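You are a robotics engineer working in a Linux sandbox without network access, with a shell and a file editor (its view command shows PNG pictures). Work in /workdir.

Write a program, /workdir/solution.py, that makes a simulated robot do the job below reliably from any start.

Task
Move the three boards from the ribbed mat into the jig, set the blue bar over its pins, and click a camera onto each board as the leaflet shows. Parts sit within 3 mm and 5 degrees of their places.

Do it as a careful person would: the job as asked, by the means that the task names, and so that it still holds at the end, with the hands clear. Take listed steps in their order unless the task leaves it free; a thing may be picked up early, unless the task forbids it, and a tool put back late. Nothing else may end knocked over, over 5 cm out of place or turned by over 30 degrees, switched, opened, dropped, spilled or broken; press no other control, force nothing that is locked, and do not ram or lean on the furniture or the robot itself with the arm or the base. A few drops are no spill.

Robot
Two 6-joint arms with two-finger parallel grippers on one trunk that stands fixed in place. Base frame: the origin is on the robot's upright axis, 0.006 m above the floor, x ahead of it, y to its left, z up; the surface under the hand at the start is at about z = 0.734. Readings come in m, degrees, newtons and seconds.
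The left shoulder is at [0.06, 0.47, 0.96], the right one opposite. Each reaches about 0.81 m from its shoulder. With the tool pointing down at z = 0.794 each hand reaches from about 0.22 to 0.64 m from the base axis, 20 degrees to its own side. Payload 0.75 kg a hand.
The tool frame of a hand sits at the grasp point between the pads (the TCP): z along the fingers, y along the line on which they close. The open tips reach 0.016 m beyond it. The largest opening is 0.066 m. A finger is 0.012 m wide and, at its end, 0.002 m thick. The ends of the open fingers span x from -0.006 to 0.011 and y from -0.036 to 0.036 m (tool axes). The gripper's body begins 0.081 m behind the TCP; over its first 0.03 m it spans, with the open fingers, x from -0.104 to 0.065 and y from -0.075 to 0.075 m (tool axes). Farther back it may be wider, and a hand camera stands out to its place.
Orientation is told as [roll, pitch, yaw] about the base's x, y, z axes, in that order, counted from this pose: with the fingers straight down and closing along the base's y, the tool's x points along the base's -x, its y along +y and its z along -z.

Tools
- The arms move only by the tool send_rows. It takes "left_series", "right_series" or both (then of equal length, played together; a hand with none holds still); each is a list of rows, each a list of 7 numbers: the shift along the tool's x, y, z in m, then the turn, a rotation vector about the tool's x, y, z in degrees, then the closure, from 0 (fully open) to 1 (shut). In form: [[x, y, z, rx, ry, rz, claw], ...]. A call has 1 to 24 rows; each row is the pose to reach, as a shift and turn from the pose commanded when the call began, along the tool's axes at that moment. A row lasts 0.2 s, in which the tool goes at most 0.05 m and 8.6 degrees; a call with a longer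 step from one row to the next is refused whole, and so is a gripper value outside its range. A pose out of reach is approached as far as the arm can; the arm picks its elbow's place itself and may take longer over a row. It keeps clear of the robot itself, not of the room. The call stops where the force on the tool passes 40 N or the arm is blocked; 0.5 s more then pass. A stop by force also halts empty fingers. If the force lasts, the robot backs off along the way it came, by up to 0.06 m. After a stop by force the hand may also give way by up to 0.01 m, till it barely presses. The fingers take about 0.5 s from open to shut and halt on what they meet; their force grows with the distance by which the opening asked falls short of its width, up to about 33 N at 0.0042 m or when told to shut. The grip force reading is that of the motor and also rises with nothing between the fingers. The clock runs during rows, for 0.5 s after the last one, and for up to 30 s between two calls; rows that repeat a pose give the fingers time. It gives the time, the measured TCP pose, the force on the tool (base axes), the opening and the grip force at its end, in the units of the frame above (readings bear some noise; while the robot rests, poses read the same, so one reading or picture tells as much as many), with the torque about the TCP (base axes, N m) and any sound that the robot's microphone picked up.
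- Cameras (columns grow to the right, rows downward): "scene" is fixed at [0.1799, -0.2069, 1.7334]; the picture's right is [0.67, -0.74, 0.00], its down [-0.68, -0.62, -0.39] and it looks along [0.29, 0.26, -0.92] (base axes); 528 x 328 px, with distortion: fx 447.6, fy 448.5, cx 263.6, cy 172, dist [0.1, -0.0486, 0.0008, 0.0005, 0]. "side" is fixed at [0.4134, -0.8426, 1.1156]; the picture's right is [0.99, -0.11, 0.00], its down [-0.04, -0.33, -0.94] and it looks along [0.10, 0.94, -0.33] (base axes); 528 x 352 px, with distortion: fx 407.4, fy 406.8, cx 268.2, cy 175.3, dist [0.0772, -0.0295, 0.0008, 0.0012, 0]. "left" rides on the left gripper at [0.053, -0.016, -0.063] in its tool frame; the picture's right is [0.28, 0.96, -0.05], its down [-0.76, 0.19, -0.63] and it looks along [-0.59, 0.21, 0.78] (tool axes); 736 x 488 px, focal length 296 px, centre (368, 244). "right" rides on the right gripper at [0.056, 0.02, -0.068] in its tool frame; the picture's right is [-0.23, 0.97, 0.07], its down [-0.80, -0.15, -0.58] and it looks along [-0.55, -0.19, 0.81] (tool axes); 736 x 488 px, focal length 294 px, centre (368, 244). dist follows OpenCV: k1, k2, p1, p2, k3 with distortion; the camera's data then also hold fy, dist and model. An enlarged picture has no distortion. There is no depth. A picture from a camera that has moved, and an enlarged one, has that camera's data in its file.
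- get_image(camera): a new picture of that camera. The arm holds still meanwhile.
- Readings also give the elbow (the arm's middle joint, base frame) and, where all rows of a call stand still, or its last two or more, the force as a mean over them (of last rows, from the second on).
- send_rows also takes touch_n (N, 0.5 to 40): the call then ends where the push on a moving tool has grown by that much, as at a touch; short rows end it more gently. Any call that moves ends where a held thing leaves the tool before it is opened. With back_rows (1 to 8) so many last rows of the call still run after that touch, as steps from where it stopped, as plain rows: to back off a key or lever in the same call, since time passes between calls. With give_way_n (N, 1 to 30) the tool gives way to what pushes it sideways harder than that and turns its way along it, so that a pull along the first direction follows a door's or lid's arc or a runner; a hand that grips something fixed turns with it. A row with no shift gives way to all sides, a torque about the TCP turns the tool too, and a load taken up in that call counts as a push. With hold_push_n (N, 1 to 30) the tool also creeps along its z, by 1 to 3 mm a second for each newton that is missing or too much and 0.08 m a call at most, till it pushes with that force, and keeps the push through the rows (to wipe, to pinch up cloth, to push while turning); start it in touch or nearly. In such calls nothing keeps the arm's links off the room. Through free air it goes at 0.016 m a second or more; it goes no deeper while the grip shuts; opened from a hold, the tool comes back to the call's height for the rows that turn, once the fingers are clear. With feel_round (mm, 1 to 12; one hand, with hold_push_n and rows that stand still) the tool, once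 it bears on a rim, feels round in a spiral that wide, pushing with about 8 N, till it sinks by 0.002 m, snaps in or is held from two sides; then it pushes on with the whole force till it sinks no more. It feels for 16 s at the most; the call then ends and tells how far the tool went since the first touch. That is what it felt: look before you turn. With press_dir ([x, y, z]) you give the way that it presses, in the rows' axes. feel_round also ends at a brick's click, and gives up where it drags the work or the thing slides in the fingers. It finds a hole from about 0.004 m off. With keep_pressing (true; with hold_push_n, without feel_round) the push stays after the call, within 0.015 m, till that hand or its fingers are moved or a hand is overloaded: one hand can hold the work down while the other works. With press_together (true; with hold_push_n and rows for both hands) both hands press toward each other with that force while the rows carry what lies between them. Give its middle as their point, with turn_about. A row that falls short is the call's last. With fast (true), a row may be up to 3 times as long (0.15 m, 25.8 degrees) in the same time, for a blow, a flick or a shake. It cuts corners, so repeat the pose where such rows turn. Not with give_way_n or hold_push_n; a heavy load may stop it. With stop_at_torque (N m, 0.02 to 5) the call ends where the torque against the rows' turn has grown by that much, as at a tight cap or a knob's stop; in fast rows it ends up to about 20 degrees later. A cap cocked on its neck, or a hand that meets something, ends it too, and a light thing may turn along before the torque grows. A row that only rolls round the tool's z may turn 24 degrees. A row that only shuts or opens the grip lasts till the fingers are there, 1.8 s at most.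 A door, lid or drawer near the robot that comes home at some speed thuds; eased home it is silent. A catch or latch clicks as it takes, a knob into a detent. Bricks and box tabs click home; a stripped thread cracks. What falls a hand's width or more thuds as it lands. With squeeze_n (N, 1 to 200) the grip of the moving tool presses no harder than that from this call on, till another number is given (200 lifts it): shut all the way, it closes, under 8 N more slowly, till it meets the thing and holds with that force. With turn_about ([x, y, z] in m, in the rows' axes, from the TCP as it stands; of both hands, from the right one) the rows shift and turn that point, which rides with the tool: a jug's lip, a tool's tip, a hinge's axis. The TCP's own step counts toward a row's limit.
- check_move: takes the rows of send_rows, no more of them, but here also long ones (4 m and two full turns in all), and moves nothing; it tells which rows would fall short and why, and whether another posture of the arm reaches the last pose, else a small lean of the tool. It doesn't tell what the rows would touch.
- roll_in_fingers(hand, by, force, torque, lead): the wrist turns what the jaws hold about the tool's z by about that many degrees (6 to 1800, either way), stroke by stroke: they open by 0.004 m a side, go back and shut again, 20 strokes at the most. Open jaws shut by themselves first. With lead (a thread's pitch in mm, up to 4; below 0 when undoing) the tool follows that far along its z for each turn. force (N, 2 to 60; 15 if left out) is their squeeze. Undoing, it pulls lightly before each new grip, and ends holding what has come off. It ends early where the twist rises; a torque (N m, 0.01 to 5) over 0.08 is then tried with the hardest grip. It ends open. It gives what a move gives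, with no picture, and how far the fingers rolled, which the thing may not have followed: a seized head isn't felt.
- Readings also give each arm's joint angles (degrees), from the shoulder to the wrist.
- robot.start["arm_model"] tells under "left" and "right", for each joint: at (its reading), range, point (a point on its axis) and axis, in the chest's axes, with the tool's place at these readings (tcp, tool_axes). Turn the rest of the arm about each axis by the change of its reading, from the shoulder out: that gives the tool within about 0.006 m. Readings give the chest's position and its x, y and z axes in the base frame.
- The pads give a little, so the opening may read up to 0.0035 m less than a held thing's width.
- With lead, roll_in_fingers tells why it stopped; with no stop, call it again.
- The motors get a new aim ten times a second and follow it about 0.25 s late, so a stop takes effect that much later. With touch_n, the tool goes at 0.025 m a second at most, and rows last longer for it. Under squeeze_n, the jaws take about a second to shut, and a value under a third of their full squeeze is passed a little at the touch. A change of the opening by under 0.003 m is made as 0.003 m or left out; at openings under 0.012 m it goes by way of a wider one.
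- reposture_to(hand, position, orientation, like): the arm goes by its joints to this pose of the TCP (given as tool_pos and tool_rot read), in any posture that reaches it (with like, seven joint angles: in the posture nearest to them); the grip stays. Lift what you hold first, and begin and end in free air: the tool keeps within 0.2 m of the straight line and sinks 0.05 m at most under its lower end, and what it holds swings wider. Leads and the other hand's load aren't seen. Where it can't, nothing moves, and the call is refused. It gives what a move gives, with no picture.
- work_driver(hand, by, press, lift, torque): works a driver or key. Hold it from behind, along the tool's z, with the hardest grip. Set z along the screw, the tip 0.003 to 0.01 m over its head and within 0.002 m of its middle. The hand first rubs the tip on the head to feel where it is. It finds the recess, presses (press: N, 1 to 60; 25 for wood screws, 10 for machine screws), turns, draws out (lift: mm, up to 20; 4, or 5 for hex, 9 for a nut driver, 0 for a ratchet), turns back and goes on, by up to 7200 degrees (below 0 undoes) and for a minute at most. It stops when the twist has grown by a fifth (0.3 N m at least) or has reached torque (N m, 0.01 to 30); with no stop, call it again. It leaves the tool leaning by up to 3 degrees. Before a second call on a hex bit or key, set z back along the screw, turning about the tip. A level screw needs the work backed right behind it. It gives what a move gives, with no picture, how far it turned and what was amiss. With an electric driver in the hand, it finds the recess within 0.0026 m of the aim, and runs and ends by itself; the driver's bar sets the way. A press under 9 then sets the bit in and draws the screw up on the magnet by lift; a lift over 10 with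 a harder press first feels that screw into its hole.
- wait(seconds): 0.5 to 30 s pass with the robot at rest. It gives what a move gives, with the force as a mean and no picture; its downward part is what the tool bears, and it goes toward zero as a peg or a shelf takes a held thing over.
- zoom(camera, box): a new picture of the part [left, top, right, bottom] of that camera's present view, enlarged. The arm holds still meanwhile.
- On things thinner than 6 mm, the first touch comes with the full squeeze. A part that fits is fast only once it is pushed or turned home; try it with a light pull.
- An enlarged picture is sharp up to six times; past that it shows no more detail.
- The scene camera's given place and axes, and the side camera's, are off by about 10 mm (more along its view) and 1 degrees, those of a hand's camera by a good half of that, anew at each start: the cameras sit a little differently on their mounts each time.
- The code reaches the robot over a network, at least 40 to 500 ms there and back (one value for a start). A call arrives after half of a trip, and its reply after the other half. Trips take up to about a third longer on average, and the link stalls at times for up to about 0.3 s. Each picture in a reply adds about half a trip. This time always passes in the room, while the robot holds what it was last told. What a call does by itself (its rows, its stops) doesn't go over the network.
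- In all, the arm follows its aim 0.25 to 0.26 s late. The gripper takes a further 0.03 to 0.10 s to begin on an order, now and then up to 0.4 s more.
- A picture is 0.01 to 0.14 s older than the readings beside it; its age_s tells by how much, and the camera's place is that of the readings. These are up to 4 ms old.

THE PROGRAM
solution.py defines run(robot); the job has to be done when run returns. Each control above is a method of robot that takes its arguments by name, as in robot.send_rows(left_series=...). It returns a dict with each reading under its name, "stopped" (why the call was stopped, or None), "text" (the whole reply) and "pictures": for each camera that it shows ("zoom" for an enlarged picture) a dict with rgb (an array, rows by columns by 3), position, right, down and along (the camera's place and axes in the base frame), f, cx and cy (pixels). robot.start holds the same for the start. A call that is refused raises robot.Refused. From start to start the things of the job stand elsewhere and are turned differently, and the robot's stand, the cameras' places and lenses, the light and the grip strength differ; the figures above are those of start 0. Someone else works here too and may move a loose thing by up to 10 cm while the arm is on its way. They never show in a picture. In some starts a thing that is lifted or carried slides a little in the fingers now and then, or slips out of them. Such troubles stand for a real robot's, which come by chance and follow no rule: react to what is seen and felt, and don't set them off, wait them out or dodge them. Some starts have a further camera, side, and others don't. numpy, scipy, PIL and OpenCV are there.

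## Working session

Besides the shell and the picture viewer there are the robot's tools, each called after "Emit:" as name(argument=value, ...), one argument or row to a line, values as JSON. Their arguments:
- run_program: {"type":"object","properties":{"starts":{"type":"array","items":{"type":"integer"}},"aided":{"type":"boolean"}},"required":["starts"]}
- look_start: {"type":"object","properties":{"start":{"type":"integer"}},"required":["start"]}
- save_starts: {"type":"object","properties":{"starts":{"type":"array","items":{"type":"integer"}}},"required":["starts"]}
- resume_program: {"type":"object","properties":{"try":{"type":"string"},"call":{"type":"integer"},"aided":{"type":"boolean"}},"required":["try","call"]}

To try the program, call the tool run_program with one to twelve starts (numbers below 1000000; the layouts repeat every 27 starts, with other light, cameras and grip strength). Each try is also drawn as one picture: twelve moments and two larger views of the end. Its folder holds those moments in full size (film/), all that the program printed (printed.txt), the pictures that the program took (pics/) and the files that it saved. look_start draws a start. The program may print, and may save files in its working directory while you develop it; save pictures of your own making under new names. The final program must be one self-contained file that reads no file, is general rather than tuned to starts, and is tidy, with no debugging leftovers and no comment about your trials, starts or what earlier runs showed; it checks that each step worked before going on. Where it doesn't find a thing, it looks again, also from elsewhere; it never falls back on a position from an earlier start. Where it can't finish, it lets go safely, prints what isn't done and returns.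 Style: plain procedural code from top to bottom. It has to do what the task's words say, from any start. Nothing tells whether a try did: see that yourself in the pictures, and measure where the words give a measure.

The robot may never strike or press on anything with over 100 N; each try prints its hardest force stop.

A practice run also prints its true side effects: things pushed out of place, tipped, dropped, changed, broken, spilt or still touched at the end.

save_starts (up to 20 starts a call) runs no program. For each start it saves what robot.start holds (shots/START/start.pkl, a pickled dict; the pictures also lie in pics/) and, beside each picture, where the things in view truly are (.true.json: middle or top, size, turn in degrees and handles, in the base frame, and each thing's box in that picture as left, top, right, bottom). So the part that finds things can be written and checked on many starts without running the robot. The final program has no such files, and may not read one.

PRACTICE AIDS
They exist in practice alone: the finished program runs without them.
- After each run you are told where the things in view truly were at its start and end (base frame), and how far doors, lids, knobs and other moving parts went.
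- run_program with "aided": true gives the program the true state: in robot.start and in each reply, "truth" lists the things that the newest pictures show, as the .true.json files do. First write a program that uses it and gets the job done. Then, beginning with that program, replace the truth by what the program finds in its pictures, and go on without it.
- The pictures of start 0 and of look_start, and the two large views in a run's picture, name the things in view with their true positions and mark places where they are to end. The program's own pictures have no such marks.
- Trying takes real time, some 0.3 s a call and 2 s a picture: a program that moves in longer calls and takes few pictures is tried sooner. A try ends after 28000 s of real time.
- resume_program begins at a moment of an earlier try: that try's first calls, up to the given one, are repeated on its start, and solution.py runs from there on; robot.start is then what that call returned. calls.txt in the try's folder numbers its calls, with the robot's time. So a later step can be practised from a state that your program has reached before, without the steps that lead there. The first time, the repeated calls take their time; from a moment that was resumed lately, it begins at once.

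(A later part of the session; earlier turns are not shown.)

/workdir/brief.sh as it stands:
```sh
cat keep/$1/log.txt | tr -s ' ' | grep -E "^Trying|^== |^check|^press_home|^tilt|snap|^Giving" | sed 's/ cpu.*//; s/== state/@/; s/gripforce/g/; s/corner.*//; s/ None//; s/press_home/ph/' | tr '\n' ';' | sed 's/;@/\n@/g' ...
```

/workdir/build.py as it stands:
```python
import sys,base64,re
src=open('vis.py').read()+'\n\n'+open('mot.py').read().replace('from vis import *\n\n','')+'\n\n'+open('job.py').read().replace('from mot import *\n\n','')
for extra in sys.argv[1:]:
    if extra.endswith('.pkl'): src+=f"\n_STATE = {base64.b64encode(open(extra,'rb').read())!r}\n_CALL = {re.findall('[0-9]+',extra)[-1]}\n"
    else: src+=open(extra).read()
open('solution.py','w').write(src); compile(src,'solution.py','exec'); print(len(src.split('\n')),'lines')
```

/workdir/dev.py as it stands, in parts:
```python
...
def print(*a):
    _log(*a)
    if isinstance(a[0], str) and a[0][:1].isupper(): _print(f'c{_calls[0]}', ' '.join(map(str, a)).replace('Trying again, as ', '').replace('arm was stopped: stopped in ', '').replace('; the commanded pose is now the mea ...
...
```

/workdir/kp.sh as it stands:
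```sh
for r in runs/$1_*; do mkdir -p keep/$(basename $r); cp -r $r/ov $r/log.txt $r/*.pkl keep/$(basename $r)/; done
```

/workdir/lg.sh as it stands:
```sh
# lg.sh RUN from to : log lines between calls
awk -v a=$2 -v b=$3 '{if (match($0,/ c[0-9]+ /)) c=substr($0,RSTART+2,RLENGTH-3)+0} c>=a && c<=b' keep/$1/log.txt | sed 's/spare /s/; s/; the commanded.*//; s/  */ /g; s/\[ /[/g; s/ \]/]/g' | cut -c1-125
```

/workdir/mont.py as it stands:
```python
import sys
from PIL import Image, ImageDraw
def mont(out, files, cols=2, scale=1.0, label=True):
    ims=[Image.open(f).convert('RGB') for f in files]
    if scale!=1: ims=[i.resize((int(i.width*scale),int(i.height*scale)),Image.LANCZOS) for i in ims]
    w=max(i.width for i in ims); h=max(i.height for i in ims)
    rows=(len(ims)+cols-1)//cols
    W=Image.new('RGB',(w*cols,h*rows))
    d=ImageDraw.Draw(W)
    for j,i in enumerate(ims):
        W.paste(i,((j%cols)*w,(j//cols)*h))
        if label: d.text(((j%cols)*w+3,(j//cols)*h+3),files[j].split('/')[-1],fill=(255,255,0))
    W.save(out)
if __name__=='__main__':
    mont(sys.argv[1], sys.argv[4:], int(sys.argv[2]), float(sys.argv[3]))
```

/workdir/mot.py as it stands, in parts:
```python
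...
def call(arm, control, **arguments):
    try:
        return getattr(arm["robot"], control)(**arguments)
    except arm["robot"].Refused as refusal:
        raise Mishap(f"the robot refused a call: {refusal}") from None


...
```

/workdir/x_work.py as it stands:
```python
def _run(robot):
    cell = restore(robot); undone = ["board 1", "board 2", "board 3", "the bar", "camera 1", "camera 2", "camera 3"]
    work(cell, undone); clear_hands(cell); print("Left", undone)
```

```bash
cd /workdir && sh lg.sh 082_start85 607 652 | grep -v nudge | cut -c1-100; sh lg.sh 082_start85 412 560 | grep "plan\|Trying\|out"; python build.py dev.py keep/071_start94/state384.pkl x_work.py
```

```text
 #60 c607 jig on_seat r16 q0.71 d[0.5 -0.4 -0.6] [-0. 0.3 -0.1]
check board [-0.7 0.3 0.3] [0.1 -0.3 -0.]
== state 607 camera cpu 65
plan camera [580.8 -252.5 749.9] cost 8.6 right lean -10 normal ('spot', [430.0, -300.0, 744.0], 150
plan camera [545.5 -190.6 757.1] cost 7.0 right lean 35 flip 
 #61 c612 camera approach r32 q0.98 d[-2.9 6.5 -0.8] [-0.1 0.2 -0.4]
 #62 c614 camera approach r8 q1.00 d[-1. 2.3 1.] [-0.4 -0.9 -0.4]
 #63 c616 camera approach r4 q1.00 d[-0.1 0.3 0.1] [-0.1 -0.6 -0.1]
 #64 c619 camera approach r2 q1.00 d[0.1 0. 0.] [0.1 -0.2 -0.]
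 #65 c621 camera grasp r3 q0.99 d[-0.1 0.4 -0.] [0.1 0.1 0.]
== state 622 click_on cpu 78
 #66 c627 jig bring_over r32 q0.61 d[-0.7 8.3 15.6] [9.8 -5.9 -4.]
bring_over camera [-36.1 5.3 62.] [-9.7 -1.9 4.6]
 !! 628 [] stopped in row 3 (right hand): the held thing left the tool
Trying again, as the right arm was stopped: stopped in row 3 (right hand): the held thing left the t
 out c631 moved [1.7 2.8 47.2] w15.0
plan camera [580.8 -252.5 749.9] cost 6.5 right lean 15 flip 
Trying again, as the camera is not seen on its seat
plan camera [599.2 9.3 772.2] cost 23.1 right lean 40 flip ('spot', [390.0, -75.0, 744.0], -30)
 out c458 moved [0.1 1.1 30.1] w15.5
plan camera [390.4 -73.7 736.8] cost 14.9 left lean 40 flip 
 out c526 moved [2. -2.7 38.2] w15.5
Trying again, as the camera is not seen on its seat
plan camera [598.4 10.4 772.5] cost 22.4 right lean 40 flip ('spot', [390.0, -75.0, 744.0], -30)
Trying again, as the hand did not get to its goal
plan camera [593.4 22.8 783.5] cost 21.7 left lean 45 flip 
1528 lines
```

Emit:
resume_program(
  try="071_start94",
  call=384,
)

```text
start 94: the program ran to its end; ended at 1248 s after 228 calls; force stops 0; side effects: none; picture: runs/083_start94/film.png
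truly, at the start (base frame, m): terminal board middle [0.431, 0.408, 0.754], turned 102.0 degrees; terminal board middle [0.494, 0.324, 0.754], turned 93.0 degrees; terminal board middle [0.504, 0.249, 0.754], turned -85.0 degrees; hold-down bar middle [0.329, -0.07, 0.743], turned -32.0 degrees; scanner camera module middle [0.44, -0.258, 0.752], turned -63.0 degrees; scanner camera module middle [0.435, -0.302, 0.752], turned 96.0 degrees; scanner camera module middle [0.492, -0.265, 0.752], turned -99.0 degrees; scanner camera module middle [0.482, -0.311, 0.752], turned -110.0 degrees; module rest middle [0.46, -0.284, 0.742], turned -99.0 degrees; second receipt printer middle [0.398, 0.321, 0.759], turned to -12.9 degrees (shut 0.0, open 40.0); first receipt printer middle [0.337, 0.388, 0.759], turned to -12.9 degrees (shut 0.0, open 40.0); ribbed foam mat middle [0.505, 0.347, 0.742], turned -72.0 degrees; third receipt printer middle [0.598, 0.257, 0.767], turned to 0.0 degrees (shut 0.0, open 40.0)
truly, at the end (base frame, m): terminal board middle [0.554, -0.095, 0.758], turned -88.0 degrees; terminal board middle [0.551, -0.002, 0.758], turned -88.0 degrees; terminal board middle [0.548, 0.09, 0.758], turned -88.0 degrees; hold-down bar middle [0.503, -0.004, 0.768], turned -88.0 degrees; scanner camera module middle [0.44, -0.258, 0.752], turned -63.0 degrees; scanner camera module middle [0.594, -0.101, 0.762], turned -90.0 degrees; scanner camera module middle [0.591, -0.009, 0.762], turned -86.0 degrees; scanner camera module middle [0.588, 0.084, 0.762], turned -90.0 degrees; ribbed foam mat middle [0.506, 0.347, 0.742], turned -72.0 degrees; module rest middle [0.46, -0.284, 0.742], turned -99.0 degrees
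truly, parts that move: second receipt printer turns from 0 (shut) to 40 (open) degrees: -12.9 at the start, -85 to 0.2 on the way, -0 at the end; first receipt printer turns from 0 (shut) to 40 (open) degrees: -12.9 at the start, -85 to 1.2 on the way, -0 at the end; third receipt printer turns from 0 (shut) to 40 (open) degrees: 0 at the start, -85 to 0.6 on the way, -0 at the end
c425 the camera is not seen on its seat
c561 the right row 7 (right hand): the held thing left the tool
c612 Left []
real 387 cpu 49
```

```bash
cd /workdir && sh kp.sh 083; sh brief.sh 083_start94
```

```text
@ 385 camera
@ 385 click_on;tilt [0. 0. 0.] g 32.5 ;ph camera [-0.2 0.2 1.2] [-0.5 -0.5 0.4];check camera [0.3 0.5 0.4] [-0.4 0.5 4.7];Trying again, as the camera is not seen on its seat
@ 447 click_on;tilt [0. 0. 0.] g 32.7 ;ph camera [-0.5 0.1 0.7] [ 0.2 0.6 -0. ]; !! 461 ['heard: snap'];check camera [-0. -0.3 -0.7] [-0.1 0.5 -1.4];check board [-0.4 0.8 -0.1] [-0.1 0.1 -0.1]
@ 471 camera
@ 490 click_on;tilt [ 4.6 -3.9 1.5] g 33.3 ;ph camera [1.1 0.7 2.4] [ 5. -4.2 1.3];ph camera [0.4 0.4 1.5] [ 5.2 -2.3 1.5]; !! 529 ['heard: snap'];check camera [-0.1 -0.3 0.1] [-0.1 -0.3 1.5];check board [0. 0.1 0. ] [-0. -0.1 -0.8]
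@ 539 camera
@ 554 click_on;Trying again, as the right arm was stopped: stopped in row 7 (right hand): the held thing left the tool; the commanded pose is now the measured one
@ 584 click_on;tilt [ 0. 0. -0.] g 32.6 ;ph camera [-0. -0.3 1.8] [-0.2 -0.4 -0.4]; !! 599 ['heard: snap'];check camera [-0. -0. 0.1] [-0.3 0. -1.2];check board [-0.5 0. -0.1] [-0.1 0. 0.1];
```

```bash
cd /workdir && python - <<'E'
import glob,re,numpy as np
nums=lambda s:np.array([float(x) for x in re.findall(r'-?\d+\.\d*',s)])
n=0
for f in sorted(glob.glob('keep/0[678]*/log.txt')):
    for l in open(f):
        if ' jig ' in l and l.lstrip().startswith('#') and 'discover' not in l:
            v=nums(l.split(' q')[1]); n+=1
            if abs(v[4:6]).max()>3.5 or v[0]<.5: print(f[5:-8],' '.join(l.split()))
print(n)
E
ls runs/082_start85/pics | sed -n 66,80p | tr '\n' ' '; ls runs/082_start85/film | tr '\n' ' '
```

```text
062_start11 #130 c576 jig bring_over r14 q0.39 d[ 2.4 -1.1 0.2] [-0. 0.3 -0.3]
062_start11 #132 c583 jig bring_over r14 q0.43 d[ 5.8 -1.1 2. ] [ 0.1 -0.4 -0.8]
062_start11 #133 c585 jig bring_over r8 q0.42 d[ 0.9 -0. 0.3] [ 0.2 -0.1 0.1]
062_start11 #134 c587 jig hover r2 q0.39 d[ 0.6 -0.6 -0.1] [-0.1 -0.2 -0.4]
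062_start11 #141 c617 jig bring_over r14 q0.43 d[ 2.4 -1.9 -0.2] [ 0. 0.1 -0.2]
062_start11 #142 c619 jig bring_over r8 q0.42 d[ 1.2 -0.5 0.2] [-0. -0.1 -0.1]
062_start11 #143 c623 jig hover r2 q0.42 d[ 0.5 -0.4 -0.3] [-0. -0.4 -0.6]
062_start11 #144 c627 jig press_home r3 q0.47 d[ 0.9 -0.4 0.3] [-0. 0. 0.2]
063_start19 #42 c341 jig bring_over r32 q0.79 d[-5.7 -6.3 7.3] [-4.5 0.8 1.5]
063_start19 #62 c392 jig bring_over r32 q0.74 d[ 2.4 8.4 -7.3] [ 5. -1.4 -1.5]
065_start55 #52 c144 jig bring_over r32 q0.83 d[-1.5 -6.5 20.4] [-4.4 -6. 0.5]
065_start55 #128 c341 jig bring_over r32 q0.75 d[15. 15.2 -3.8] [ 3.8 4.3 -0.1]
065_start55 #146 c399 jig bring_over r32 q0.74 d[-13. -17.1 8.1] [-4.3 -5. -1.1]
065_start58 #16 c43 jig bring_over r32 q0.78 d[-11.5 -27. -7.4] [-8.9 4.2 6. ]
065_start59 #62 c162 jig bring_over r32 q0.80 d[ 0.3 1.3 -9.2] [-2.1 3.9 1.8]
065_start59 #109 c281 jig bring_over r32 q0.69 d[-1. -1.1 1.1] [ 1.6 -3.8 -2.5]
065_start78 #22 c66 jig bring_over r32 q0.74 d[-17.8 0. -4.2] [-3.2 4.3 4. ]
065_start78 #48 c147 jig bring_over r32 q0.79 d[ 0.4 13.1 -0.8] [ 6.2 -3.5 -1.5]
065_start78 #126 c361 jig bring_over r32 q0.79 d[-7.3 -1.5 1. ] [-5. 3.8 3.2]
065_start80 #42 c117 jig bring_over r32 q0.78 d[ 7.1 -18.3 11.9] [-4. -2.9 -0.4]
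065_start80 #88 c243 jig bring_over r32 q0.80 d[-1.1 11.2 3. ] [ 3.7 0.8 -2.3]
065_start80 #137 c389 jig bring_over r32 q0.79 d[ 2.9 13.4 4.6] [ 3.9 0.6 -1.9]
065_start80 #157 c440 jig bring_over r32 q0.75 d[ 3.7 -17.7 4.7] [-4.6 -2.3 -0.4]
070_start78 #2 c362 jig bring_over r32 q0.79 d[-7.2 -1.4 0.9] [-5. 3.8 3.2]
071_start105 #24 c69 jig bring_over r32 q0.82 d[-13.8 -9.8 -0.9] [-4.8 4.3 3. ]
071_start105 #50 c143 jig bring_over r32 q0.78 d[ 0.6 12.2 -4.6] [ 6. -3.5 -1.6]
071_start107 #42 c131 jig bring_over r32 q0.77 d[ 8.8 -18.4 12.3] [-4.1 -3. -0.3]
071_start107 #88 c246 jig bring_over r32 q0.80 d[-1. 11.6 4.4] [ 3.7 0.9 -2.2]
071_start107 #136 c369 jig bring_over r32 q0.72 d[ 4.8 -18.2 4.6] [-5.1 -2.5 -0.6]
071_start28 #46 c131 jig bring_over r32 q0.61 d[-0. -8.7 23.5] [-4.5 -6.1 -0. ]
071_start28 #148 c384 jig bring_over r32 q0.80 d[14.7 14.8 -3.8] [ 3.6 4.3 -0.1]
071_start28 #166 c435 jig bring_over r32 q0.69 d[-12.2 -11.8 10.6] [-4.5 -4.9 -0.5]
071_start85 #64 c171 jig bring_over r32 q0.68 d[ 0.5 14.2 16.4] [ 9.3 -4.8 -4.3]
071_start85 #84 c220 jig bring_over r32 q0.70 d[-0.6 -6.9 -6.3] [-8.4 5. 6.7]
082_start85 #66 c627 jig bring_over r32 q0.61 d[-0.7 8.3 15.6] [ 9.8 -5.9 -4. ]
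1298
547_zoom.png 559_zoom.json 559_zoom.png 560_zoom.json 560_zoom.png 584_zoom.json 584_zoom.png 585_zoom.json 585_zoom.png 591_zoom.json 591_zoom.png 592_zoom.json 592_zoom.png 596_zoom.json 596_zoom.png 00_0s.png 01_53s.png 02_94s.png 03_170s.png 04_251s.png 05_395s.png 06_569s.png 07_828s.png 08_974s.png 09_1205s.png 10_1411s.png 11_1705s.png 
```

```bash
cd /workdir && ls runs/082_start85/pics | grep "^6[345].*png" | tr '\n' ' '; cd runs/082_start85/pics; python ../../../mont.py ../../../v/a.png 2 1 $(ls | grep "^6[34].*png" | head -1) $(ls | grep "^74.*png" | tail -2 | head -1)
```

```text
630_zoom.png 637_zoom.png 639_zoom.png 641_zoom.png 642_zoom.png 643_zoom.png 645_zoom.png 646_zoom.png 650_zoom.png 651_zoom.png 654_zoom.png 655_zoom.png 
```

View /workdir/v/a.png

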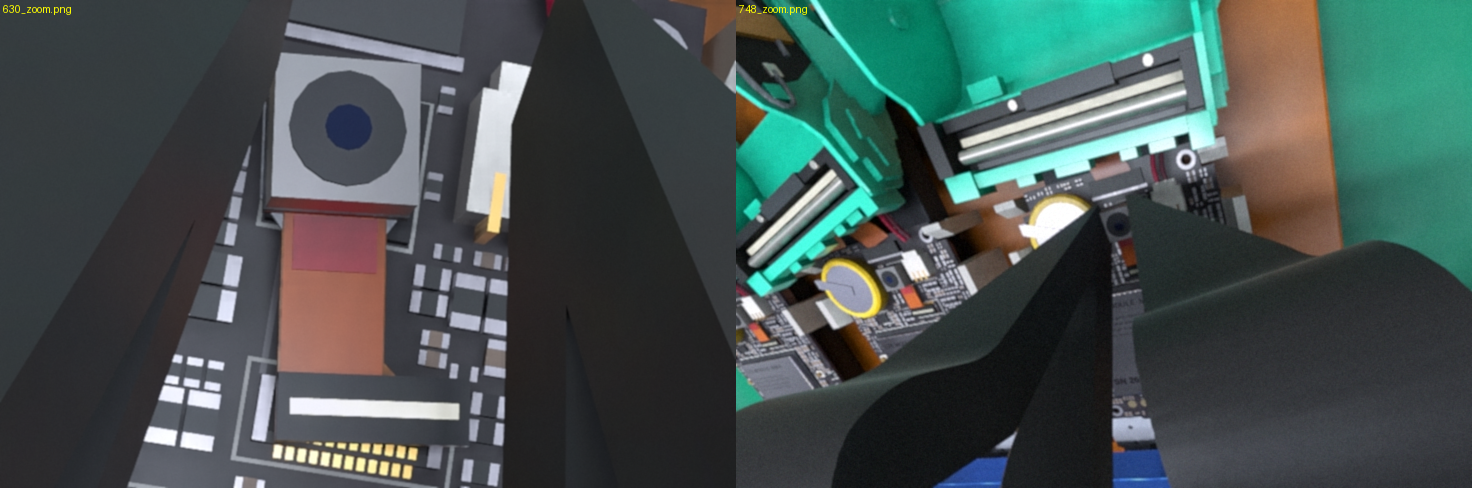

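```bash
cd /workdir && ls runs/082_start85/pics | grep "png" | sed 's/_zoom.png//' | tail -75 | tr '\n' ' '; echo; grep zoom runs/082_start85/calls.txt | cut -d' ' -f1 | tail -75 | tr '\n' ' '; cat > pic.py <<'E'
"""python pic.py RUN call... : files of the pictures taken at those calls"""
import sys,glob
r='runs/'+sys.argv[1]; calls=[int(l.split()[0]) for l in open(r+'/calls.txt') if 'zoom' in l or 'get_image' in l]
pics=sorted(glob.glob(r+'/pics/*.png'),key=lambda p:int(p.split('/')[-1].split('_')[0]))
m=dict(zip(calls[::-1],pics[::-1])); print(*[m[min(c for c in m if c>=int(a))] for a in sys.argv[2:]])
E
python mont.py v/a.png 2 1 $(python pic.py 082_start85 632 636)
```

```text
585 591 592 596 598 600 604 617 618 622 624 626 630 637 639 641 642 643 645 646 650 651 654 655 662 663 665 666 671 673 675 678 680 687 696 698 700 702 704 706 708 710 712 715 717 719 721 724 729 732 734 748 762 763 768 769 772 774 776 778 782 786 788 789 790 792 793 795 796 799 800 807 808 810 811 
529 534 535 539 541 543 547 559 560 564 566 568 572 579 581 583 584 585 587 588 591 592 595 596 603 604 606 607 612 614 616 619 621 627 636 638 640 642 644 646 648 650 652 654 656 658 660 663 668 671 673 686 700 701 706 707 710 712 714 716 720 723 725 726 727 729 730 732 733 736 737 744 745 747 748 
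```

View /workdir/v/a.png

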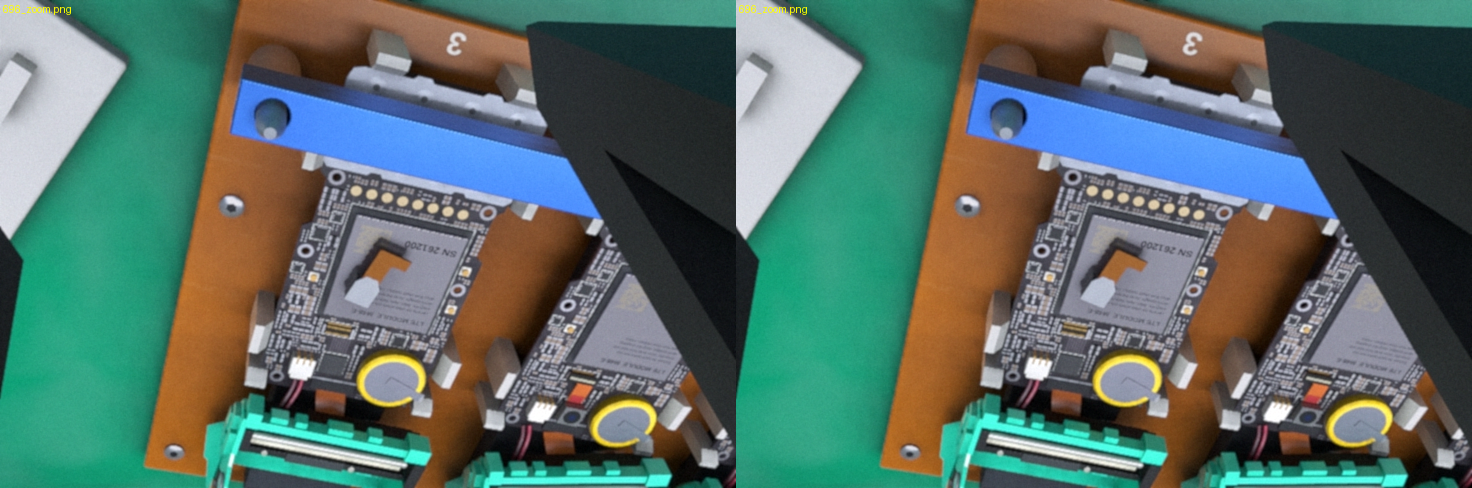

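```bash
cd /workdir && python build.py dev.py; df -h . | tail -1; du -sh keep runs
```

```text
1522 lines
/dev/vda        252G   26G   57G  31% /
6.8G	keep
15G	runs
```

Emit:
run_program(
  starts=[111,112,121,123,132,134,108,110,113,116,127,128],
)

```text
start 111: the program ran to its end; ended at 1072 s after 514 calls; force stops 0; side effects: none; picture: runs/084_start111/film.png
truly, at the start (base frame, m): terminal board middle [0.49, 0.364, 0.757], turned -77.0 degrees; terminal board middle [0.506, 0.283, 0.757], turned 112.0 degrees; terminal board middle [0.564, 0.166, 0.757], turned 97.0 degrees; hold-down bar middle [0.355, -0.035, 0.746], turned 102.0 degrees; scanner camera module middle [0.481, -0.273, 0.755], turned -106.0 degrees; scanner camera module middle [0.466, -0.319, 0.755], turned -111.0 degrees; scanner camera module middle [0.533, -0.287, 0.755], turned -105.0 degrees; scanner camera module middle [0.514, -0.333, 0.755], turned 66.0 degrees; second receipt printer middle [0.417, 0.247, 0.762], turned to -12.9 degrees (shut 0.0, open 40.0); third receipt printer middle [0.469, 0.154, 0.762], turned to -12.9 degrees (shut 0.0, open 40.0); ribbed foam mat middle [0.551, 0.277, 0.745], turned -74.0 degrees; module rest middle [0.499, -0.302, 0.745], turned -108.0 degrees; first receipt printer middle [0.582, 0.385, 0.769], turned to -0.0 degrees (shut 0.0, open 40.0)
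truly, at the end (base frame, m): terminal board middle [0.562, 0.058, 0.761], turned -91.0 degrees; terminal board middle [0.561, -0.035, 0.761], turned -91.0 degrees; terminal board middle [0.56, -0.126, 0.761], turned -91.0 degrees; hold-down bar middle [0.513, -0.034, 0.771], turned 89.0 degrees; scanner camera module middle [0.602, 0.05, 0.765], turned -92.0 degrees; scanner camera module middle [0.6, -0.134, 0.765], turned -91.0 degrees; scanner camera module middle [0.6, -0.043, 0.765], turned -89.0 degrees; scanner camera module middle [0.514, -0.333, 0.755], turned 66.0 degrees; module rest middle [0.499, -0.302, 0.745], turned -108.0 degrees; ribbed foam mat middle [0.552, 0.277, 0.745], turned -73.0 degrees
truly, parts that move: second receipt printer turns from 0 (shut) to 40 (open) degrees: -12.9 at the start, -85 to 1.4 on the way, 0 at the end; third receipt printer turns from 0 (shut) to 40 (open) degrees: -12.9 at the start, -85 to 4.4 on the way, -0 at the end; first receipt printer turns from 0 (shut) to 40 (open) degrees: -0 at the start, -85 to -0 on the way, -0 at the end
c183 the board was not seen where it was expected
c514 Done.
real 1177 cpu 122

start 112: the program ran to its end; ended at 1039 s after 507 calls; force stops 0; side effects: none; picture: runs/084_start112/film.png
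truly, at the start (base frame, m): terminal board middle [0.461, 0.449, 0.763], turned 119.0 degrees; terminal board middle [0.493, 0.359, 0.763], turned 114.0 degrees; terminal board middle [0.524, 0.255, 0.763], turned -44.0 degrees; hold-down bar middle [0.333, 0.098, 0.752], turned -89.0 degrees; scanner camera module middle [0.543, -0.205, 0.761], turned 42.0 degrees; scanner camera module middle [0.529, -0.25, 0.761], turned -111.0 degrees; scanner camera module middle [0.596, -0.218, 0.761], turned -117.0 degrees; scanner camera module middle [0.578, -0.262, 0.761], turned 63.0 degrees; second receipt printer middle [0.405, 0.322, 0.768], turned to -12.9 degrees (shut 0.0, open 40.0); first receipt printer middle [0.376, 0.404, 0.768], turned to -12.9 degrees (shut 0.0, open 40.0); third receipt printer middle [0.589, 0.323, 0.775], turned to 0.0 degrees (shut 0.0, open 40.0); ribbed foam mat middle [0.525, 0.365, 0.75], turned -78.0 degrees; module rest middle [0.562, -0.233, 0.751], turned -108.0 degrees
truly, at the end (base frame, m): terminal board middle [0.546, 0.015, 0.767], turned -84.0 degrees; terminal board middle [0.556, -0.077, 0.767], turned -84.0 degrees; terminal board middle [0.536, 0.107, 0.767], turned -84.0 degrees; hold-down bar middle [0.498, 0.011, 0.777], turned -84.0 degrees; scanner camera module middle [0.596, -0.08, 0.771], turned -85.0 degrees; scanner camera module middle [0.576, 0.104, 0.771], turned -84.0 degrees; scanner camera module middle [0.586, 0.012, 0.771], turned -85.0 degrees; scanner camera module middle [0.578, -0.262, 0.761], turned 63.0 degrees; ribbed foam mat middle [0.525, 0.366, 0.75], turned -78.0 degrees; module rest middle [0.562, -0.233, 0.751], turned -108.0 degrees
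truly, parts that move: second receipt printer turns from 0 (shut) to 40 (open) degrees: -12.9 at the start, -85 to 7 on the way, -0 at the end; first receipt printer turns from 0 (shut) to 40 (open) degrees: -12.9 at the start, -85 to -0 on the way, -0 at the end; third receipt printer turns from 0 (shut) to 40 (open) degrees: 0 at the start, -85 to 1.4 on the way, -0 at the end
c400 the camera is not seen on its seat
c473 the jig was not seen where it was expected
c507 Done.
real 1197 cpu 173

start 121: the program ran to its end; ended at 954 s after 460 calls; force stops 0; side effects: none; picture: runs/084_start121/film.png
truly, at the start (base frame, m): terminal board middle [0.431, 0.408, 0.754], turned 102.0 degrees; terminal board middle [0.494, 0.324, 0.754], turned 93.0 degrees; terminal board middle [0.504, 0.249, 0.754], turned -85.0 degrees; hold-down bar middle [0.329, -0.07, 0.743], turned -32.0 degrees; scanner camera module middle [0.44, -0.258, 0.752], turned -63.0 degrees; scanner camera module middle [0.435, -0.302, 0.752], turned 96.0 degrees; scanner camera module middle [0.492, -0.265, 0.752], turned -99.0 degrees; scanner camera module middle [0.482, -0.311, 0.752], turned -110.0 degrees; module rest middle [0.46, -0.284, 0.742], turned -99.0 degrees; second receipt printer middle [0.398, 0.321, 0.759], turned to -12.9 degrees (shut 0.0, open 40.0); first receipt printer middle [0.337, 0.388, 0.759], turned to -12.9 degrees (shut 0.0, open 40.0); third receipt printer middle [0.598, 0.257, 0.767], turned to 0.0 degrees (shut 0.0, open 40.0); ribbed foam mat middle [0.505, 0.347, 0.742], turned -72.0 degrees
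truly, at the end (base frame, m): terminal board middle [0.554, -0.095, 0.758], turned -89.0 degrees; terminal board middle [0.552, -0.003, 0.758], turned -88.0 degrees; terminal board middle [0.548, 0.089, 0.758], turned -88.0 degrees; hold-down bar middle [0.503, -0.004, 0.768], turned -88.0 degrees; scanner camera module middle [0.44, -0.258, 0.752], turned -63.0 degrees; scanner camera module middle [0.594, -0.101, 0.762], turned -88.0 degrees; scanner camera module middle [0.592, -0.009, 0.762], turned -86.0 degrees; scanner camera module middle [0.588, 0.083, 0.762], turned -89.0 degrees; ribbed foam mat middle [0.506, 0.347, 0.742], turned -72.0 degrees; module rest middle [0.46, -0.284, 0.742], turned -99.0 degrees
truly, parts that move: second receipt printer turns from 0 (shut) to 40 (open) degrees: -12.9 at the start, -85 to 5.9 on the way, -0 at the end; first receipt printer turns from 0 (shut) to 40 (open) degrees: -12.9 at the start, -85 to 1.5 on the way, -0 at the end; third receipt printer turns from 0 (shut) to 40 (open) degrees: 0 at the start, -85 to 0 on the way, -0 at the end
c460 Done.
real 1059 cpu 113

start 123: the program ran to its end; ended at 1518 s after 714 calls; force stops 0; side effects: none; picture: runs/084_start123/film.png
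truly, at the start (base frame, m): terminal board middle [0.469, 0.46, 0.768], turned 101.0 degrees; terminal board middle [0.478, 0.382, 0.768], turned 101.0 degrees; terminal board middle [0.51, 0.27, 0.768], turned 93.0 degrees; hold-down bar middle [0.341, -0.012, 0.757], turned -106.0 degrees; scanner camera module middle [0.455, -0.2, 0.766], turned 97.0 degrees; scanner camera module middle [0.455, -0.252, 0.766], turned -81.0 degrees; scanner camera module middle [0.51, -0.203, 0.766], turned 83.0 degrees; scanner camera module middle [0.505, -0.252, 0.766], turned -98.0 degrees; third receipt printer middle [0.415, 0.267, 0.773], turned to -12.9 degrees (shut 0.0, open 40.0); module rest middle [0.479, -0.226, 0.756], turned -95.0 degrees; second receipt printer middle [0.383, 0.365, 0.773], turned to -12.9 degrees (shut 0.0, open 40.0); first receipt printer middle [0.374, 0.443, 0.773], turned to -12.9 degrees (shut 0.0, open 40.0); ribbed foam mat middle [0.518, 0.38, 0.755], turned -83.0 degrees
truly, at the end (base frame, m): terminal board middle [0.567, 0.095, 0.772], turned -89.0 degrees; terminal board middle [0.569, 0.003, 0.772], turned -89.0 degrees; terminal board middle [0.57, -0.09, 0.772], turned -89.0 degrees; hold-down bar middle [0.521, 0.002, 0.782], turned -89.0 degrees; scanner camera module middle [0.61, -0.097, 0.776], turned -89.0 degrees; scanner camera module middle [0.608, -0.004, 0.776], turned -90.0 degrees; scanner camera module middle [0.51, -0.203, 0.766], turned 83.0 degrees; scanner camera module middle [0.607, 0.088, 0.776], turned -89.0 degrees; ribbed foam mat middle [0.519, 0.379, 0.755], turned -82.0 degrees; module rest middle [0.479, -0.226, 0.756], turned -95.0 degrees
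truly, parts that move: third receipt printer turns from 0 (shut) to 40 (open) degrees: -12.9 at the start, -85 to 0.2 on the way, -0 at the end; second receipt printer turns from 0 (shut) to 40 (open) degrees: -12.9 at the start, -85 to 0.1 on the way, 0 at the end; first receipt printer turns from 0 (shut) to 40 (open) degrees: -12.9 at the start, -85 to -0 on the way, -0 at the end
c374 the camera is not seen on its seat
c413 the camera is not seen on its seat
c454 the camera is not seen on its seat
c548 the camera is not seen on its seat
c596 the camera was not seen where it was expected
c714 Done.
real 1586 cpu 226

start 132: the program ran to its end; ended at 1882 s after 810 calls; force stops 0; side effects: none; picture: runs/084_start132/film.png
truly, at the start (base frame, m): terminal board middle [0.527, 0.359, 0.752], turned 95.0 degrees; terminal board middle [0.563, 0.25, 0.752], turned 99.0 degrees; terminal board middle [0.544, 0.154, 0.752], turned -71.0 degrees; hold-down bar middle [0.38, -0.06, 0.741], turned -93.0 degrees; scanner camera module middle [0.461, -0.276, 0.75], turned -137.0 degrees; scanner camera module middle [0.422, -0.308, 0.75], turned -141.0 degrees; scanner camera module middle [0.495, -0.311, 0.75], turned 38.0 degrees; scanner camera module middle [0.456, -0.347, 0.75], turned -153.0 degrees; second receipt printer middle [0.468, 0.236, 0.757], turned to -12.9 degrees (shut 0.0, open 40.0); module rest middle [0.459, -0.31, 0.74], turned -138.0 degrees; first receipt printer middle [0.431, 0.351, 0.757], turned to -12.9 degrees (shut 0.0, open 40.0)
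truly, at the end (base frame, m): terminal board middle [0.561, 0.011, 0.756], turned -85.0 degrees; terminal board middle [0.569, -0.079, 0.756], turned -85.0 degrees; terminal board middle [0.575, -0.172, 0.756], turned -85.0 degrees; hold-down bar middle [0.521, -0.084, 0.766], turned -86.0 degrees; scanner camera module middle [0.389, -0.078, 0.735], turned -117.0 degrees; scanner camera module middle [0.422, -0.308, 0.75], turned -141.0 degrees; scanner camera module middle [0.495, -0.311, 0.75], turned 38.0 degrees; scanner camera module middle [0.456, -0.347, 0.75], turned -153.0 degrees; module rest middle [0.459, -0.31, 0.74], turned -138.0 degrees
truly, parts that move: second receipt printer turns from 0 (shut) to 40 (open) degrees: -12.9 at the start, -85 to 0 on the way, -0 at the end; first receipt printer turns from 0 (shut) to 40 (open) degrees: -12.9 at the start, -85 to 0.2 on the way, -0 at the end; third receipt printer turns from 0 (shut) to 40 (open) degrees: 0 at the start, -85 to 1.1 on the way, -0 at the end
c369 the camera is not seen on its seat
c454 the camera is not seen on its seat
c552 the camera is not seen on its seat
c634 the camera is not seen on its seat
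c687 the camera is not seen on its seat
c772 the camera is not seen on its seat
c807 Giving up, as no camera could be put in its place
c810 Not done: camera 1, camera 2, camera 3
real 1727 cpu 186

start 134: the program ran to its end; ended at 1058 s after 532 calls; force stops 0; side effects: none; picture: runs/084_start134/film.png
truly, at the start (base frame, m): terminal board middle [0.376, 0.375, 0.76], turned 92.0 degrees; terminal board middle [0.395, 0.284, 0.76], turned 99.0 degrees; terminal board middle [0.419, 0.162, 0.76], turned 111.0 degrees; hold-down bar middle [0.406, -0.052, 0.749], turned -87.0 degrees; scanner camera module middle [0.478, -0.277, 0.758], turned -85.0 degrees; scanner camera module middle [0.497, -0.324, 0.758], turned -74.0 degrees; scanner camera module middle [0.531, -0.26, 0.758], turned -81.0 degrees; scanner camera module middle [0.546, -0.307, 0.758], turned -72.0 degrees; third receipt printer middle [0.329, 0.128, 0.765], turned to -12.8 degrees (shut 0.0, open 40.0); second receipt printer middle [0.3, 0.27, 0.765], turned to -12.9 degrees (shut 0.0, open 40.0); module rest middle [0.514, -0.291, 0.748], turned -71.0 degrees; ribbed foam mat middle [0.422, 0.278, 0.747], turned -81.0 degrees; first receipt printer middle [0.28, 0.373, 0.765], turned to -12.8 degrees (shut 0.0, open 40.0)
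truly, at the end (base frame, m): terminal board middle [0.544, 0.085, 0.764], turned -86.0 degrees; terminal board middle [0.556, -0.098, 0.764], turned -86.0 degrees; terminal board middle [0.55, -0.006, 0.764], turned -86.0 degrees; hold-down bar middle [0.502, -0.009, 0.774], turned -86.0 degrees; scanner camera module middle [0.584, 0.08, 0.768], turned -87.0 degrees; scanner camera module middle [0.596, -0.103, 0.768], turned -85.0 degrees; scanner camera module middle [0.59, -0.011, 0.768], turned -84.0 degrees; scanner camera module middle [0.546, -0.307, 0.758], turned -72.0 degrees; ribbed foam mat middle [0.422, 0.278, 0.747], turned -81.0 degrees; module rest middle [0.514, -0.291, 0.748], turned -71.0 degrees
truly, parts that move: third receipt printer turns from 0 (shut) to 40 (open) degrees: -12.8 at the start, -85 to 1.3 on the way, -0 at the end; second receipt printer turns from 0 (shut) to 40 (open) degrees: -12.9 at the start, -85 to 0.4 on the way, -0 at the end; first receipt printer turns from 0 (shut) to 40 (open) degrees: -12.8 at the start, -85 to -0 on the way, -0 at the end
c318 the left row 5 (left hand): the held thing left the tool
c435 the camera is not seen on its seat
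c532 Not done: camera 2
real 1209 cpu 157

start 108: the program ran to its end; ended at 1280 s after 615 calls; force stops 1, the hardest at 40 N; side effects: none; picture: runs/084_start108/film.png
truly, at the start (base frame, m): terminal board middle [0.418, 0.369, 0.754], turned 130.0 degrees; terminal board middle [0.481, 0.261, 0.754], turned -63.0 degrees; terminal board middle [0.5, 0.171, 0.754], turned -72.0 degrees; hold-down bar middle [0.375, -0.146, 0.743], turned 93.0 degrees; scanner camera module middle [0.503, -0.333, 0.752], turned -68.0 degrees; scanner camera module middle [0.519, -0.378, 0.752], turned -57.0 degrees; scanner camera module middle [0.551, -0.315, 0.752], turned -69.0 degrees; scanner camera module middle [0.567, -0.36, 0.752], turned 95.0 degrees; first receipt printer middle [0.343, 0.309, 0.759], turned to -12.9 degrees (shut 0.0, open 40.0); ribbed foam mat middle [0.49, 0.283, 0.741], turned -63.0 degrees; module rest middle [0.535, -0.344, 0.742], turned -70.0 degrees; third receipt printer middle [0.59, 0.2, 0.766], turned to 0.0 degrees (shut 0.0, open 40.0)
truly, at the end (base frame, m): terminal board middle [0.549, -0.004, 0.758], turned -77.0 degrees; terminal board middle [0.589, -0.184, 0.758], turned -77.0 degrees; terminal board middle [0.569, -0.094, 0.758], turned -77.0 degrees; hold-down bar middle [0.523, -0.103, 0.768], turned 103.0 degrees; scanner camera module middle [0.503, -0.333, 0.752], turned -68.0 degrees; scanner camera module middle [0.589, -0.002, 0.762], turned -75.0 degrees; scanner camera module middle [0.609, -0.092, 0.762], turned -77.0 degrees; scanner camera module middle [0.629, -0.182, 0.762], turned -77.0 degrees; module rest middle [0.535, -0.345, 0.742], turned -70.0 degrees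; ribbed foam mat middle [0.49, 0.283, 0.741], turned -63.0 degrees; carton of foam pads middle [0.716, 0.436, 0.872], turned -120.0 degrees; carton of dome sheets middle [0.717, 0.44, 0.817], turned -115.0 degrees
truly, parts that move: first receipt printer turns from 0 (shut) to 40 (open) degrees: -12.9 at the start, -85 to 1.3 on the way, -0 at the end; third receipt printer turns from 0 (shut) to 40 (open) degrees: 0 at the start, -85 to 1.2 on the way, -0 at the end; second receipt printer turns from 0 (shut) to 40 (open) degrees: 0 at the start, -85 to 1.6 on the way, -0 at the end
c130 the board was not seen where it was expected
c396 the right row 5 (right hand): the force on the tool passed its limit at 40 N (the readings are from 
c462 the camera is not seen on its seat
c511 the camera is not seen on its seat
c615 Not done: camera 2
real 1344 cpu 135

start 110: the program ran to its end; ended at 838 s after 437 calls; force stops 0; side effects: none; picture: runs/084_start110/film.png
truly, at the start (base frame, m): terminal board middle [0.563, 0.262, 0.758], turned -89.0 degrees; terminal board middle [0.557, 0.159, 0.758], turned 68.0 degrees; terminal board middle [0.534, 0.057, 0.758], turned 75.0 degrees; hold-down bar middle [0.368, 0.008, 0.747], turned 93.0 degrees; scanner camera module middle [0.372, -0.349, 0.756], turned 103.0 degrees; scanner camera module middle [0.376, -0.397, 0.756], turned 76.0 degrees; scanner camera module middle [0.424, -0.35, 0.756], turned -87.0 degrees; scanner camera module middle [0.425, -0.398, 0.756], turned -89.0 degrees; module rest middle [0.399, -0.373, 0.746], turned -88.0 degrees; third receipt printer middle [0.441, 0.083, 0.763], turned to -12.8 degrees (shut 0.0, open 40.0); second receipt printer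 middle [0.468, 0.196, 0.763], turned to -12.9 degrees (shut 0.0, open 40.0); ribbed foam mat middle [0.575, 0.158, 0.745], turned -107.0 degrees
truly, at the end (base frame, m): terminal board middle [0.528, -0.058, 0.762], turned -97.0 degrees; terminal board middle [0.516, -0.149, 0.762], turned -97.0 degrees; terminal board middle [0.505, -0.241, 0.762], turned -97.0 degrees; hold-down bar middle [0.469, -0.143, 0.772], turned 83.0 degrees; scanner camera module middle [0.566, -0.07, 0.766], turned -97.0 degrees; scanner camera module middle [0.555, -0.162, 0.766], turned -97.0 degrees; scanner camera module middle [0.543, -0.253, 0.766], turned -98.0 degrees; scanner camera module middle [0.425, -0.398, 0.756], turned -89.0 degrees; module rest middle [0.399, -0.373, 0.746], turned -88.0 degrees; third receipt printer middle [0.598, -0.252, 0.774], turned to -0.0 degrees (shut 0.0, open 40.0)
truly, parts that move: third receipt printer turns from 0 (shut) to 40 (open) degrees: -12.8 at the start, -85 to 0.5 on the way, -0 at the end; second receipt printer turns from 0 (shut) to 40 (open) degrees: -12.9 at the start, -85 to 2.5 on the way, -0 at the end; first receipt printer turns from 0 (shut) to 40 (open) degrees: 0 at the start, -85 to 1.8 on the way, -0 at the end
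c437 Done.
real 942 cpu 94

start 113: the program ran to its end; ended at 1078 s after 455 calls; force stops 0; side effects: none; picture: runs/084_start113/film.png
truly, at the start (base frame, m): terminal board middle [0.403, 0.427, 0.755], turned 129.0 degrees; terminal board middle [0.457, 0.343, 0.755], turned 120.0 degrees; terminal board middle [0.516, 0.266, 0.755], turned 123.0 degrees; hold-down bar middle [0.399, -0.064, 0.744], turned -86.0 degrees; scanner camera module middle [0.483, -0.265, 0.753], turned -54.0 degrees; scanner camera module middle [0.512, -0.303, 0.753], turned 140.0 degrees; scanner camera module middle [0.516, -0.231, 0.753], turned 145.0 degrees; scanner camera module middle [0.551, -0.267, 0.753], turned 124.0 degrees; second receipt printer middle [0.373, 0.295, 0.76], turned to -12.9 degrees (shut 0.0, open 40.0); third receipt printer middle [0.436, 0.215, 0.764], turned to -6.1 degrees (shut 0.0, open 40.0); first receipt printer middle [0.328, 0.367, 0.76], turned to -12.9 degrees (shut 0.0, open 40.0); ribbed foam mat middle [0.481, 0.38, 0.742], turned -49.0 degrees; module rest middle [0.516, -0.268, 0.743], turned -47.0 degrees; carton of card readers middle [0.796, 0.363, 0.818], turned -60.0 degrees
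truly, at the end (base frame, m): terminal board middle [0.517, 0.117, 0.759], turned -85.0 degrees; terminal board middle [0.525, 0.026, 0.759], turned -85.0 degrees; terminal board middle [0.533, -0.067, 0.759], turned -85.0 degrees; hold-down bar middle [0.478, 0.021, 0.769], turned -85.0 degrees; scanner camera module middle [0.574, -0.071, 0.763], turned -85.0 degrees; scanner camera module middle [0.558, 0.113, 0.763], turned -85.0 degrees; scanner camera module middle [0.566, 0.022, 0.763], turned -87.0 degrees; scanner camera module middle [0.551, -0.267, 0.753], turned 124.0 degrees; ribbed foam mat middle [0.482, 0.379, 0.742], turned -49.0 degrees; module rest middle [0.516, -0.268, 0.743], turned -47.0 degrees
truly, parts that move: second receipt printer turns from 0 (shut) to 40 (open) degrees: -12.9 at the start, -85 to -0 on the way, -0 at the end; third receipt printer turns from 0 (shut) to 40 (open) degrees: -6.1 at the start, -85 to 2.5 on the way, -0 at the end; first receipt printer turns from 0 (shut) to 40 (open) degrees: -12.9 at the start, -85 to -0 on the way, -0 at the end
c455 Done.
real 1166 cpu 133

start 116: the program ran to its end; ended at 245 s after 127 calls; force stops 0; side effects: none; picture: runs/084_start116/film.png
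truly, at the start (base frame, m): terminal board middle [0.383, 0.241, 0.757], turned 82.0 degrees; terminal board middle [0.39, 0.158, 0.757], turned 90.0 degrees; terminal board middle [0.372, 0.079, 0.757], turned -91.0 degrees; hold-down bar middle [0.372, -0.268, 0.745], turned -55.0 degrees; scanner camera module middle [0.558, -0.425, 0.754], turned -81.0 degrees; scanner camera module middle [0.566, -0.475, 0.754], turned -66.0 degrees; scanner camera module middle [0.607, -0.419, 0.754], turned -80.0 degrees; scanner camera module middle [0.617, -0.465, 0.754], turned -97.0 degrees; third receipt printer middle [0.466, 0.076, 0.769], turned to 0.0 degrees (shut 0.0, open 40.0); second receipt printer middle [0.294, 0.159, 0.761], turned to -12.9 degrees (shut 0.0, open 40.0); ribbed foam mat middle [0.41, 0.152, 0.744], turned -97.0 degrees; first receipt printer middle [0.288, 0.255, 0.761], turned to -12.9 degrees (shut 0.0, open 40.0)
truly, at the end (base frame, m): terminal board middle [0.383, 0.241, 0.757], turned 82.0 degrees; terminal board middle [0.39, 0.158, 0.757], turned 90.0 degrees; terminal board middle [0.541, -0.086, 0.761], turned -87.0 degrees; hold-down bar middle [0.372, -0.268, 0.745], turned -55.0 degrees; scanner camera module middle [0.558, -0.425, 0.754], turned -81.0 degrees; scanner camera module middle [0.566, -0.475, 0.754], turned -66.0 degrees; scanner camera module middle [0.607, -0.419, 0.754], turned -80.0 degrees; scanner camera module middle [0.617, -0.465, 0.754], turned -97.0 degrees; first receipt printer middle [0.288, 0.255, 0.761], turned to -12.9 degrees (shut 0.0, open 40.0); module rest middle [0.585, -0.445, 0.744], turned -81.0 degrees; second receipt printer middle [0.294, 0.159, 0.761], turned to -12.9 degrees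 (shut 0.0, open 40.0); ribbed foam mat middle [0.411, 0.152, 0.744], turned -97.0 degrees
truly, parts that move: third receipt printer turns from 0 (shut) to 40 (open) degrees: 0 at the start, -85 to 0.5 on the way, -0 at the end; second receipt printer turns from 0 (shut) to 40 (open) degrees: -12.9 at the start, -12.9 to -12.9 on the way, -12.9 at the end; first receipt printer turns from 0 (shut) to 40 (open) degrees: -12.9 at the start, -12.9 to -12.9 on the way, -12.9 at the end
c70 the board is out of reach
c76 the board is out of reach
c81 the board is out of reach
c86 the board is out of reach
c91 the board is out of reach
c96 the board is out of reach
c101 the board is out of reach
c106 the board is out of reach
c111 the board is out of reach
c116 the board is out of reach
c121 the board is out of reach
c126 the board is out of reach
c126 Giving up, as no board could be put in its place
c127 Not done: board 2, board 3, the bar, camera 1, camera 2, camera 3
real 232 cpu 33

start 127: the program ran to its end; ended at 1021 s after 510 calls; force stops 0; side effects: none; picture: runs/084_start127/film.png
truly, at the start (base frame, m): terminal board middle [0.577, 0.315, 0.75], turned 63.0 degrees; terminal board middle [0.566, 0.224, 0.75], turned 82.0 degrees; terminal board middle [0.567, 0.12, 0.75], turned -86.0 degrees; hold-down bar middle [0.298, -0.053, 0.739], turned 36.0 degrees; scanner camera module middle [0.551, -0.269, 0.748], turned -108.0 degrees; scanner camera module middle [0.537, -0.314, 0.748], turned -78.0 degrees; scanner camera module middle [0.603, -0.282, 0.748], turned -102.0 degrees; scanner camera module middle [0.592, -0.328, 0.748], turned 76.0 degrees; second receipt printer middle [0.471, 0.238, 0.755], turned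 to -12.9 degrees (shut 0.0, open 40.0); first receipt printer middle [0.492, 0.36, 0.755], turned to -12.9 degrees (shut 0.0, open 40.0); module rest middle [0.573, -0.297, 0.738], turned -103.0 degrees; ribbed foam mat middle [0.598, 0.221, 0.738], turned -97.0 degrees; third receipt printer middle [0.661, 0.126, 0.763], turned to -0.0 degrees (shut 0.0, open 40.0)
truly, at the end (base frame, m): terminal board middle [0.518, -0.081, 0.754], turned -96.0 degrees; terminal board middle [0.509, -0.172, 0.754], turned -96.0 degrees; terminal board middle [0.528, 0.011, 0.754], turned -96.0 degrees; hold-down bar middle [0.471, -0.075, 0.764], turned 84.0 degrees; scanner camera module middle [0.548, -0.183, 0.758], turned -96.0 degrees; scanner camera module middle [0.567, 0.0, 0.758], turned -97.0 degrees; scanner camera module middle [0.557, -0.092, 0.758], turned -95.0 degrees; scanner camera module middle [0.592, -0.328, 0.748], turned 76.0 degrees; module rest middle [0.573, -0.297, 0.738], turned -103.0 degrees
truly, parts that move: second receipt printer turns from 0 (shut) to 40 (open) degrees: -12.9 at the start, -85 to 0 on the way, -0 at the end; first receipt printer turns from 0 (shut) to 40 (open) degrees: -12.9 at the start, -85 to 0.1 on the way, -0 at the end; third receipt printer turns from 0 (shut) to 40 (open) degrees: -0 at the start, -85 to -0 on the way, -0 at the end
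c237 the bar was not seen where it was expected
c510 Done.
real 1184 cpu 139

start 128: the program ran to its end; ended at 995 s after 465 calls; force stops 0; side effects: none; picture: runs/084_start128/film.png
truly, at the start (base frame, m): terminal board middle [0.469, 0.413, 0.761], turned 80.0 degrees; terminal board middle [0.458, 0.315, 0.761], turned 81.0 degrees; terminal board middle [0.47, 0.198, 0.76], turned -97.0 degrees; hold-down bar middle [0.313, -0.039, 0.75], turned -76.0 degrees; scanner camera module middle [0.453, -0.266, 0.759], turned -74.0 degrees; scanner camera module middle [0.474, -0.309, 0.759], turned 107.0 degrees; scanner camera module middle [0.497, -0.242, 0.759], turned 111.0 degrees; scanner camera module middle [0.52, -0.286, 0.759], turned -71.0 degrees; second receipt printer middle [0.363, 0.331, 0.766], turned to -12.9 degrees (shut 0.0, open 40.0); third receipt printer middle [0.563, 0.184, 0.771], turned to 0.0 degrees (shut 0.0, open 40.0); ribbed foam mat middle [0.506, 0.318, 0.748], turned -91.0 degrees; first receipt printer middle [0.375, 0.43, 0.766], turned to -12.9 degrees (shut 0.0, open 40.0); module rest middle [0.486, -0.275, 0.749], turned -66.0 degrees; carton of card readers middle [0.782, 0.349, 0.824], turned -122.0 degrees; carton of shield cans middle [0.784, 0.353, 0.769], turned -117.0 degrees; carton of foam pads middle [0.772, 0.512, 0.879], turned -91.0 degrees
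truly, at the end (base frame, m): terminal board middle [0.548, -0.015, 0.765], turned -80.0 degrees; terminal board middle [0.563, -0.106, 0.765], turned -81.0 degrees; terminal board middle [0.532, 0.076, 0.765], turned -80.0 degrees; hold-down bar middle [0.501, -0.022, 0.775], turned -80.0 degrees; scanner camera module middle [0.573, 0.075, 0.769], turned -80.0 degrees; scanner camera module middle [0.588, -0.015, 0.769], turned -80.0 degrees; scanner camera module middle [0.603, -0.107, 0.769], turned -81.0 degrees; scanner camera module middle [0.52, -0.286, 0.759], turned -71.0 degrees; ribbed foam mat middle [0.506, 0.318, 0.748], turned -91.0 degrees; module rest middle [0.486, -0.275, 0.749], turned -66.0 degrees
truly, parts that move: second receipt printer turns from 0 (shut) to 40 (open) degrees: -12.9 at the start, -85 to 4.6 on the way, -0 at the end; third receipt printer turns from 0 (shut) to 40 (open) degrees: 0 at the start, -85 to 0 on the way, -0 at the end; first receipt printer turns from 0 (shut) to 40 (open) degrees: -12.9 at the start, -85 to 3 on the way, -0 at the end
c465 Done.
real 1117 cpu 118
```

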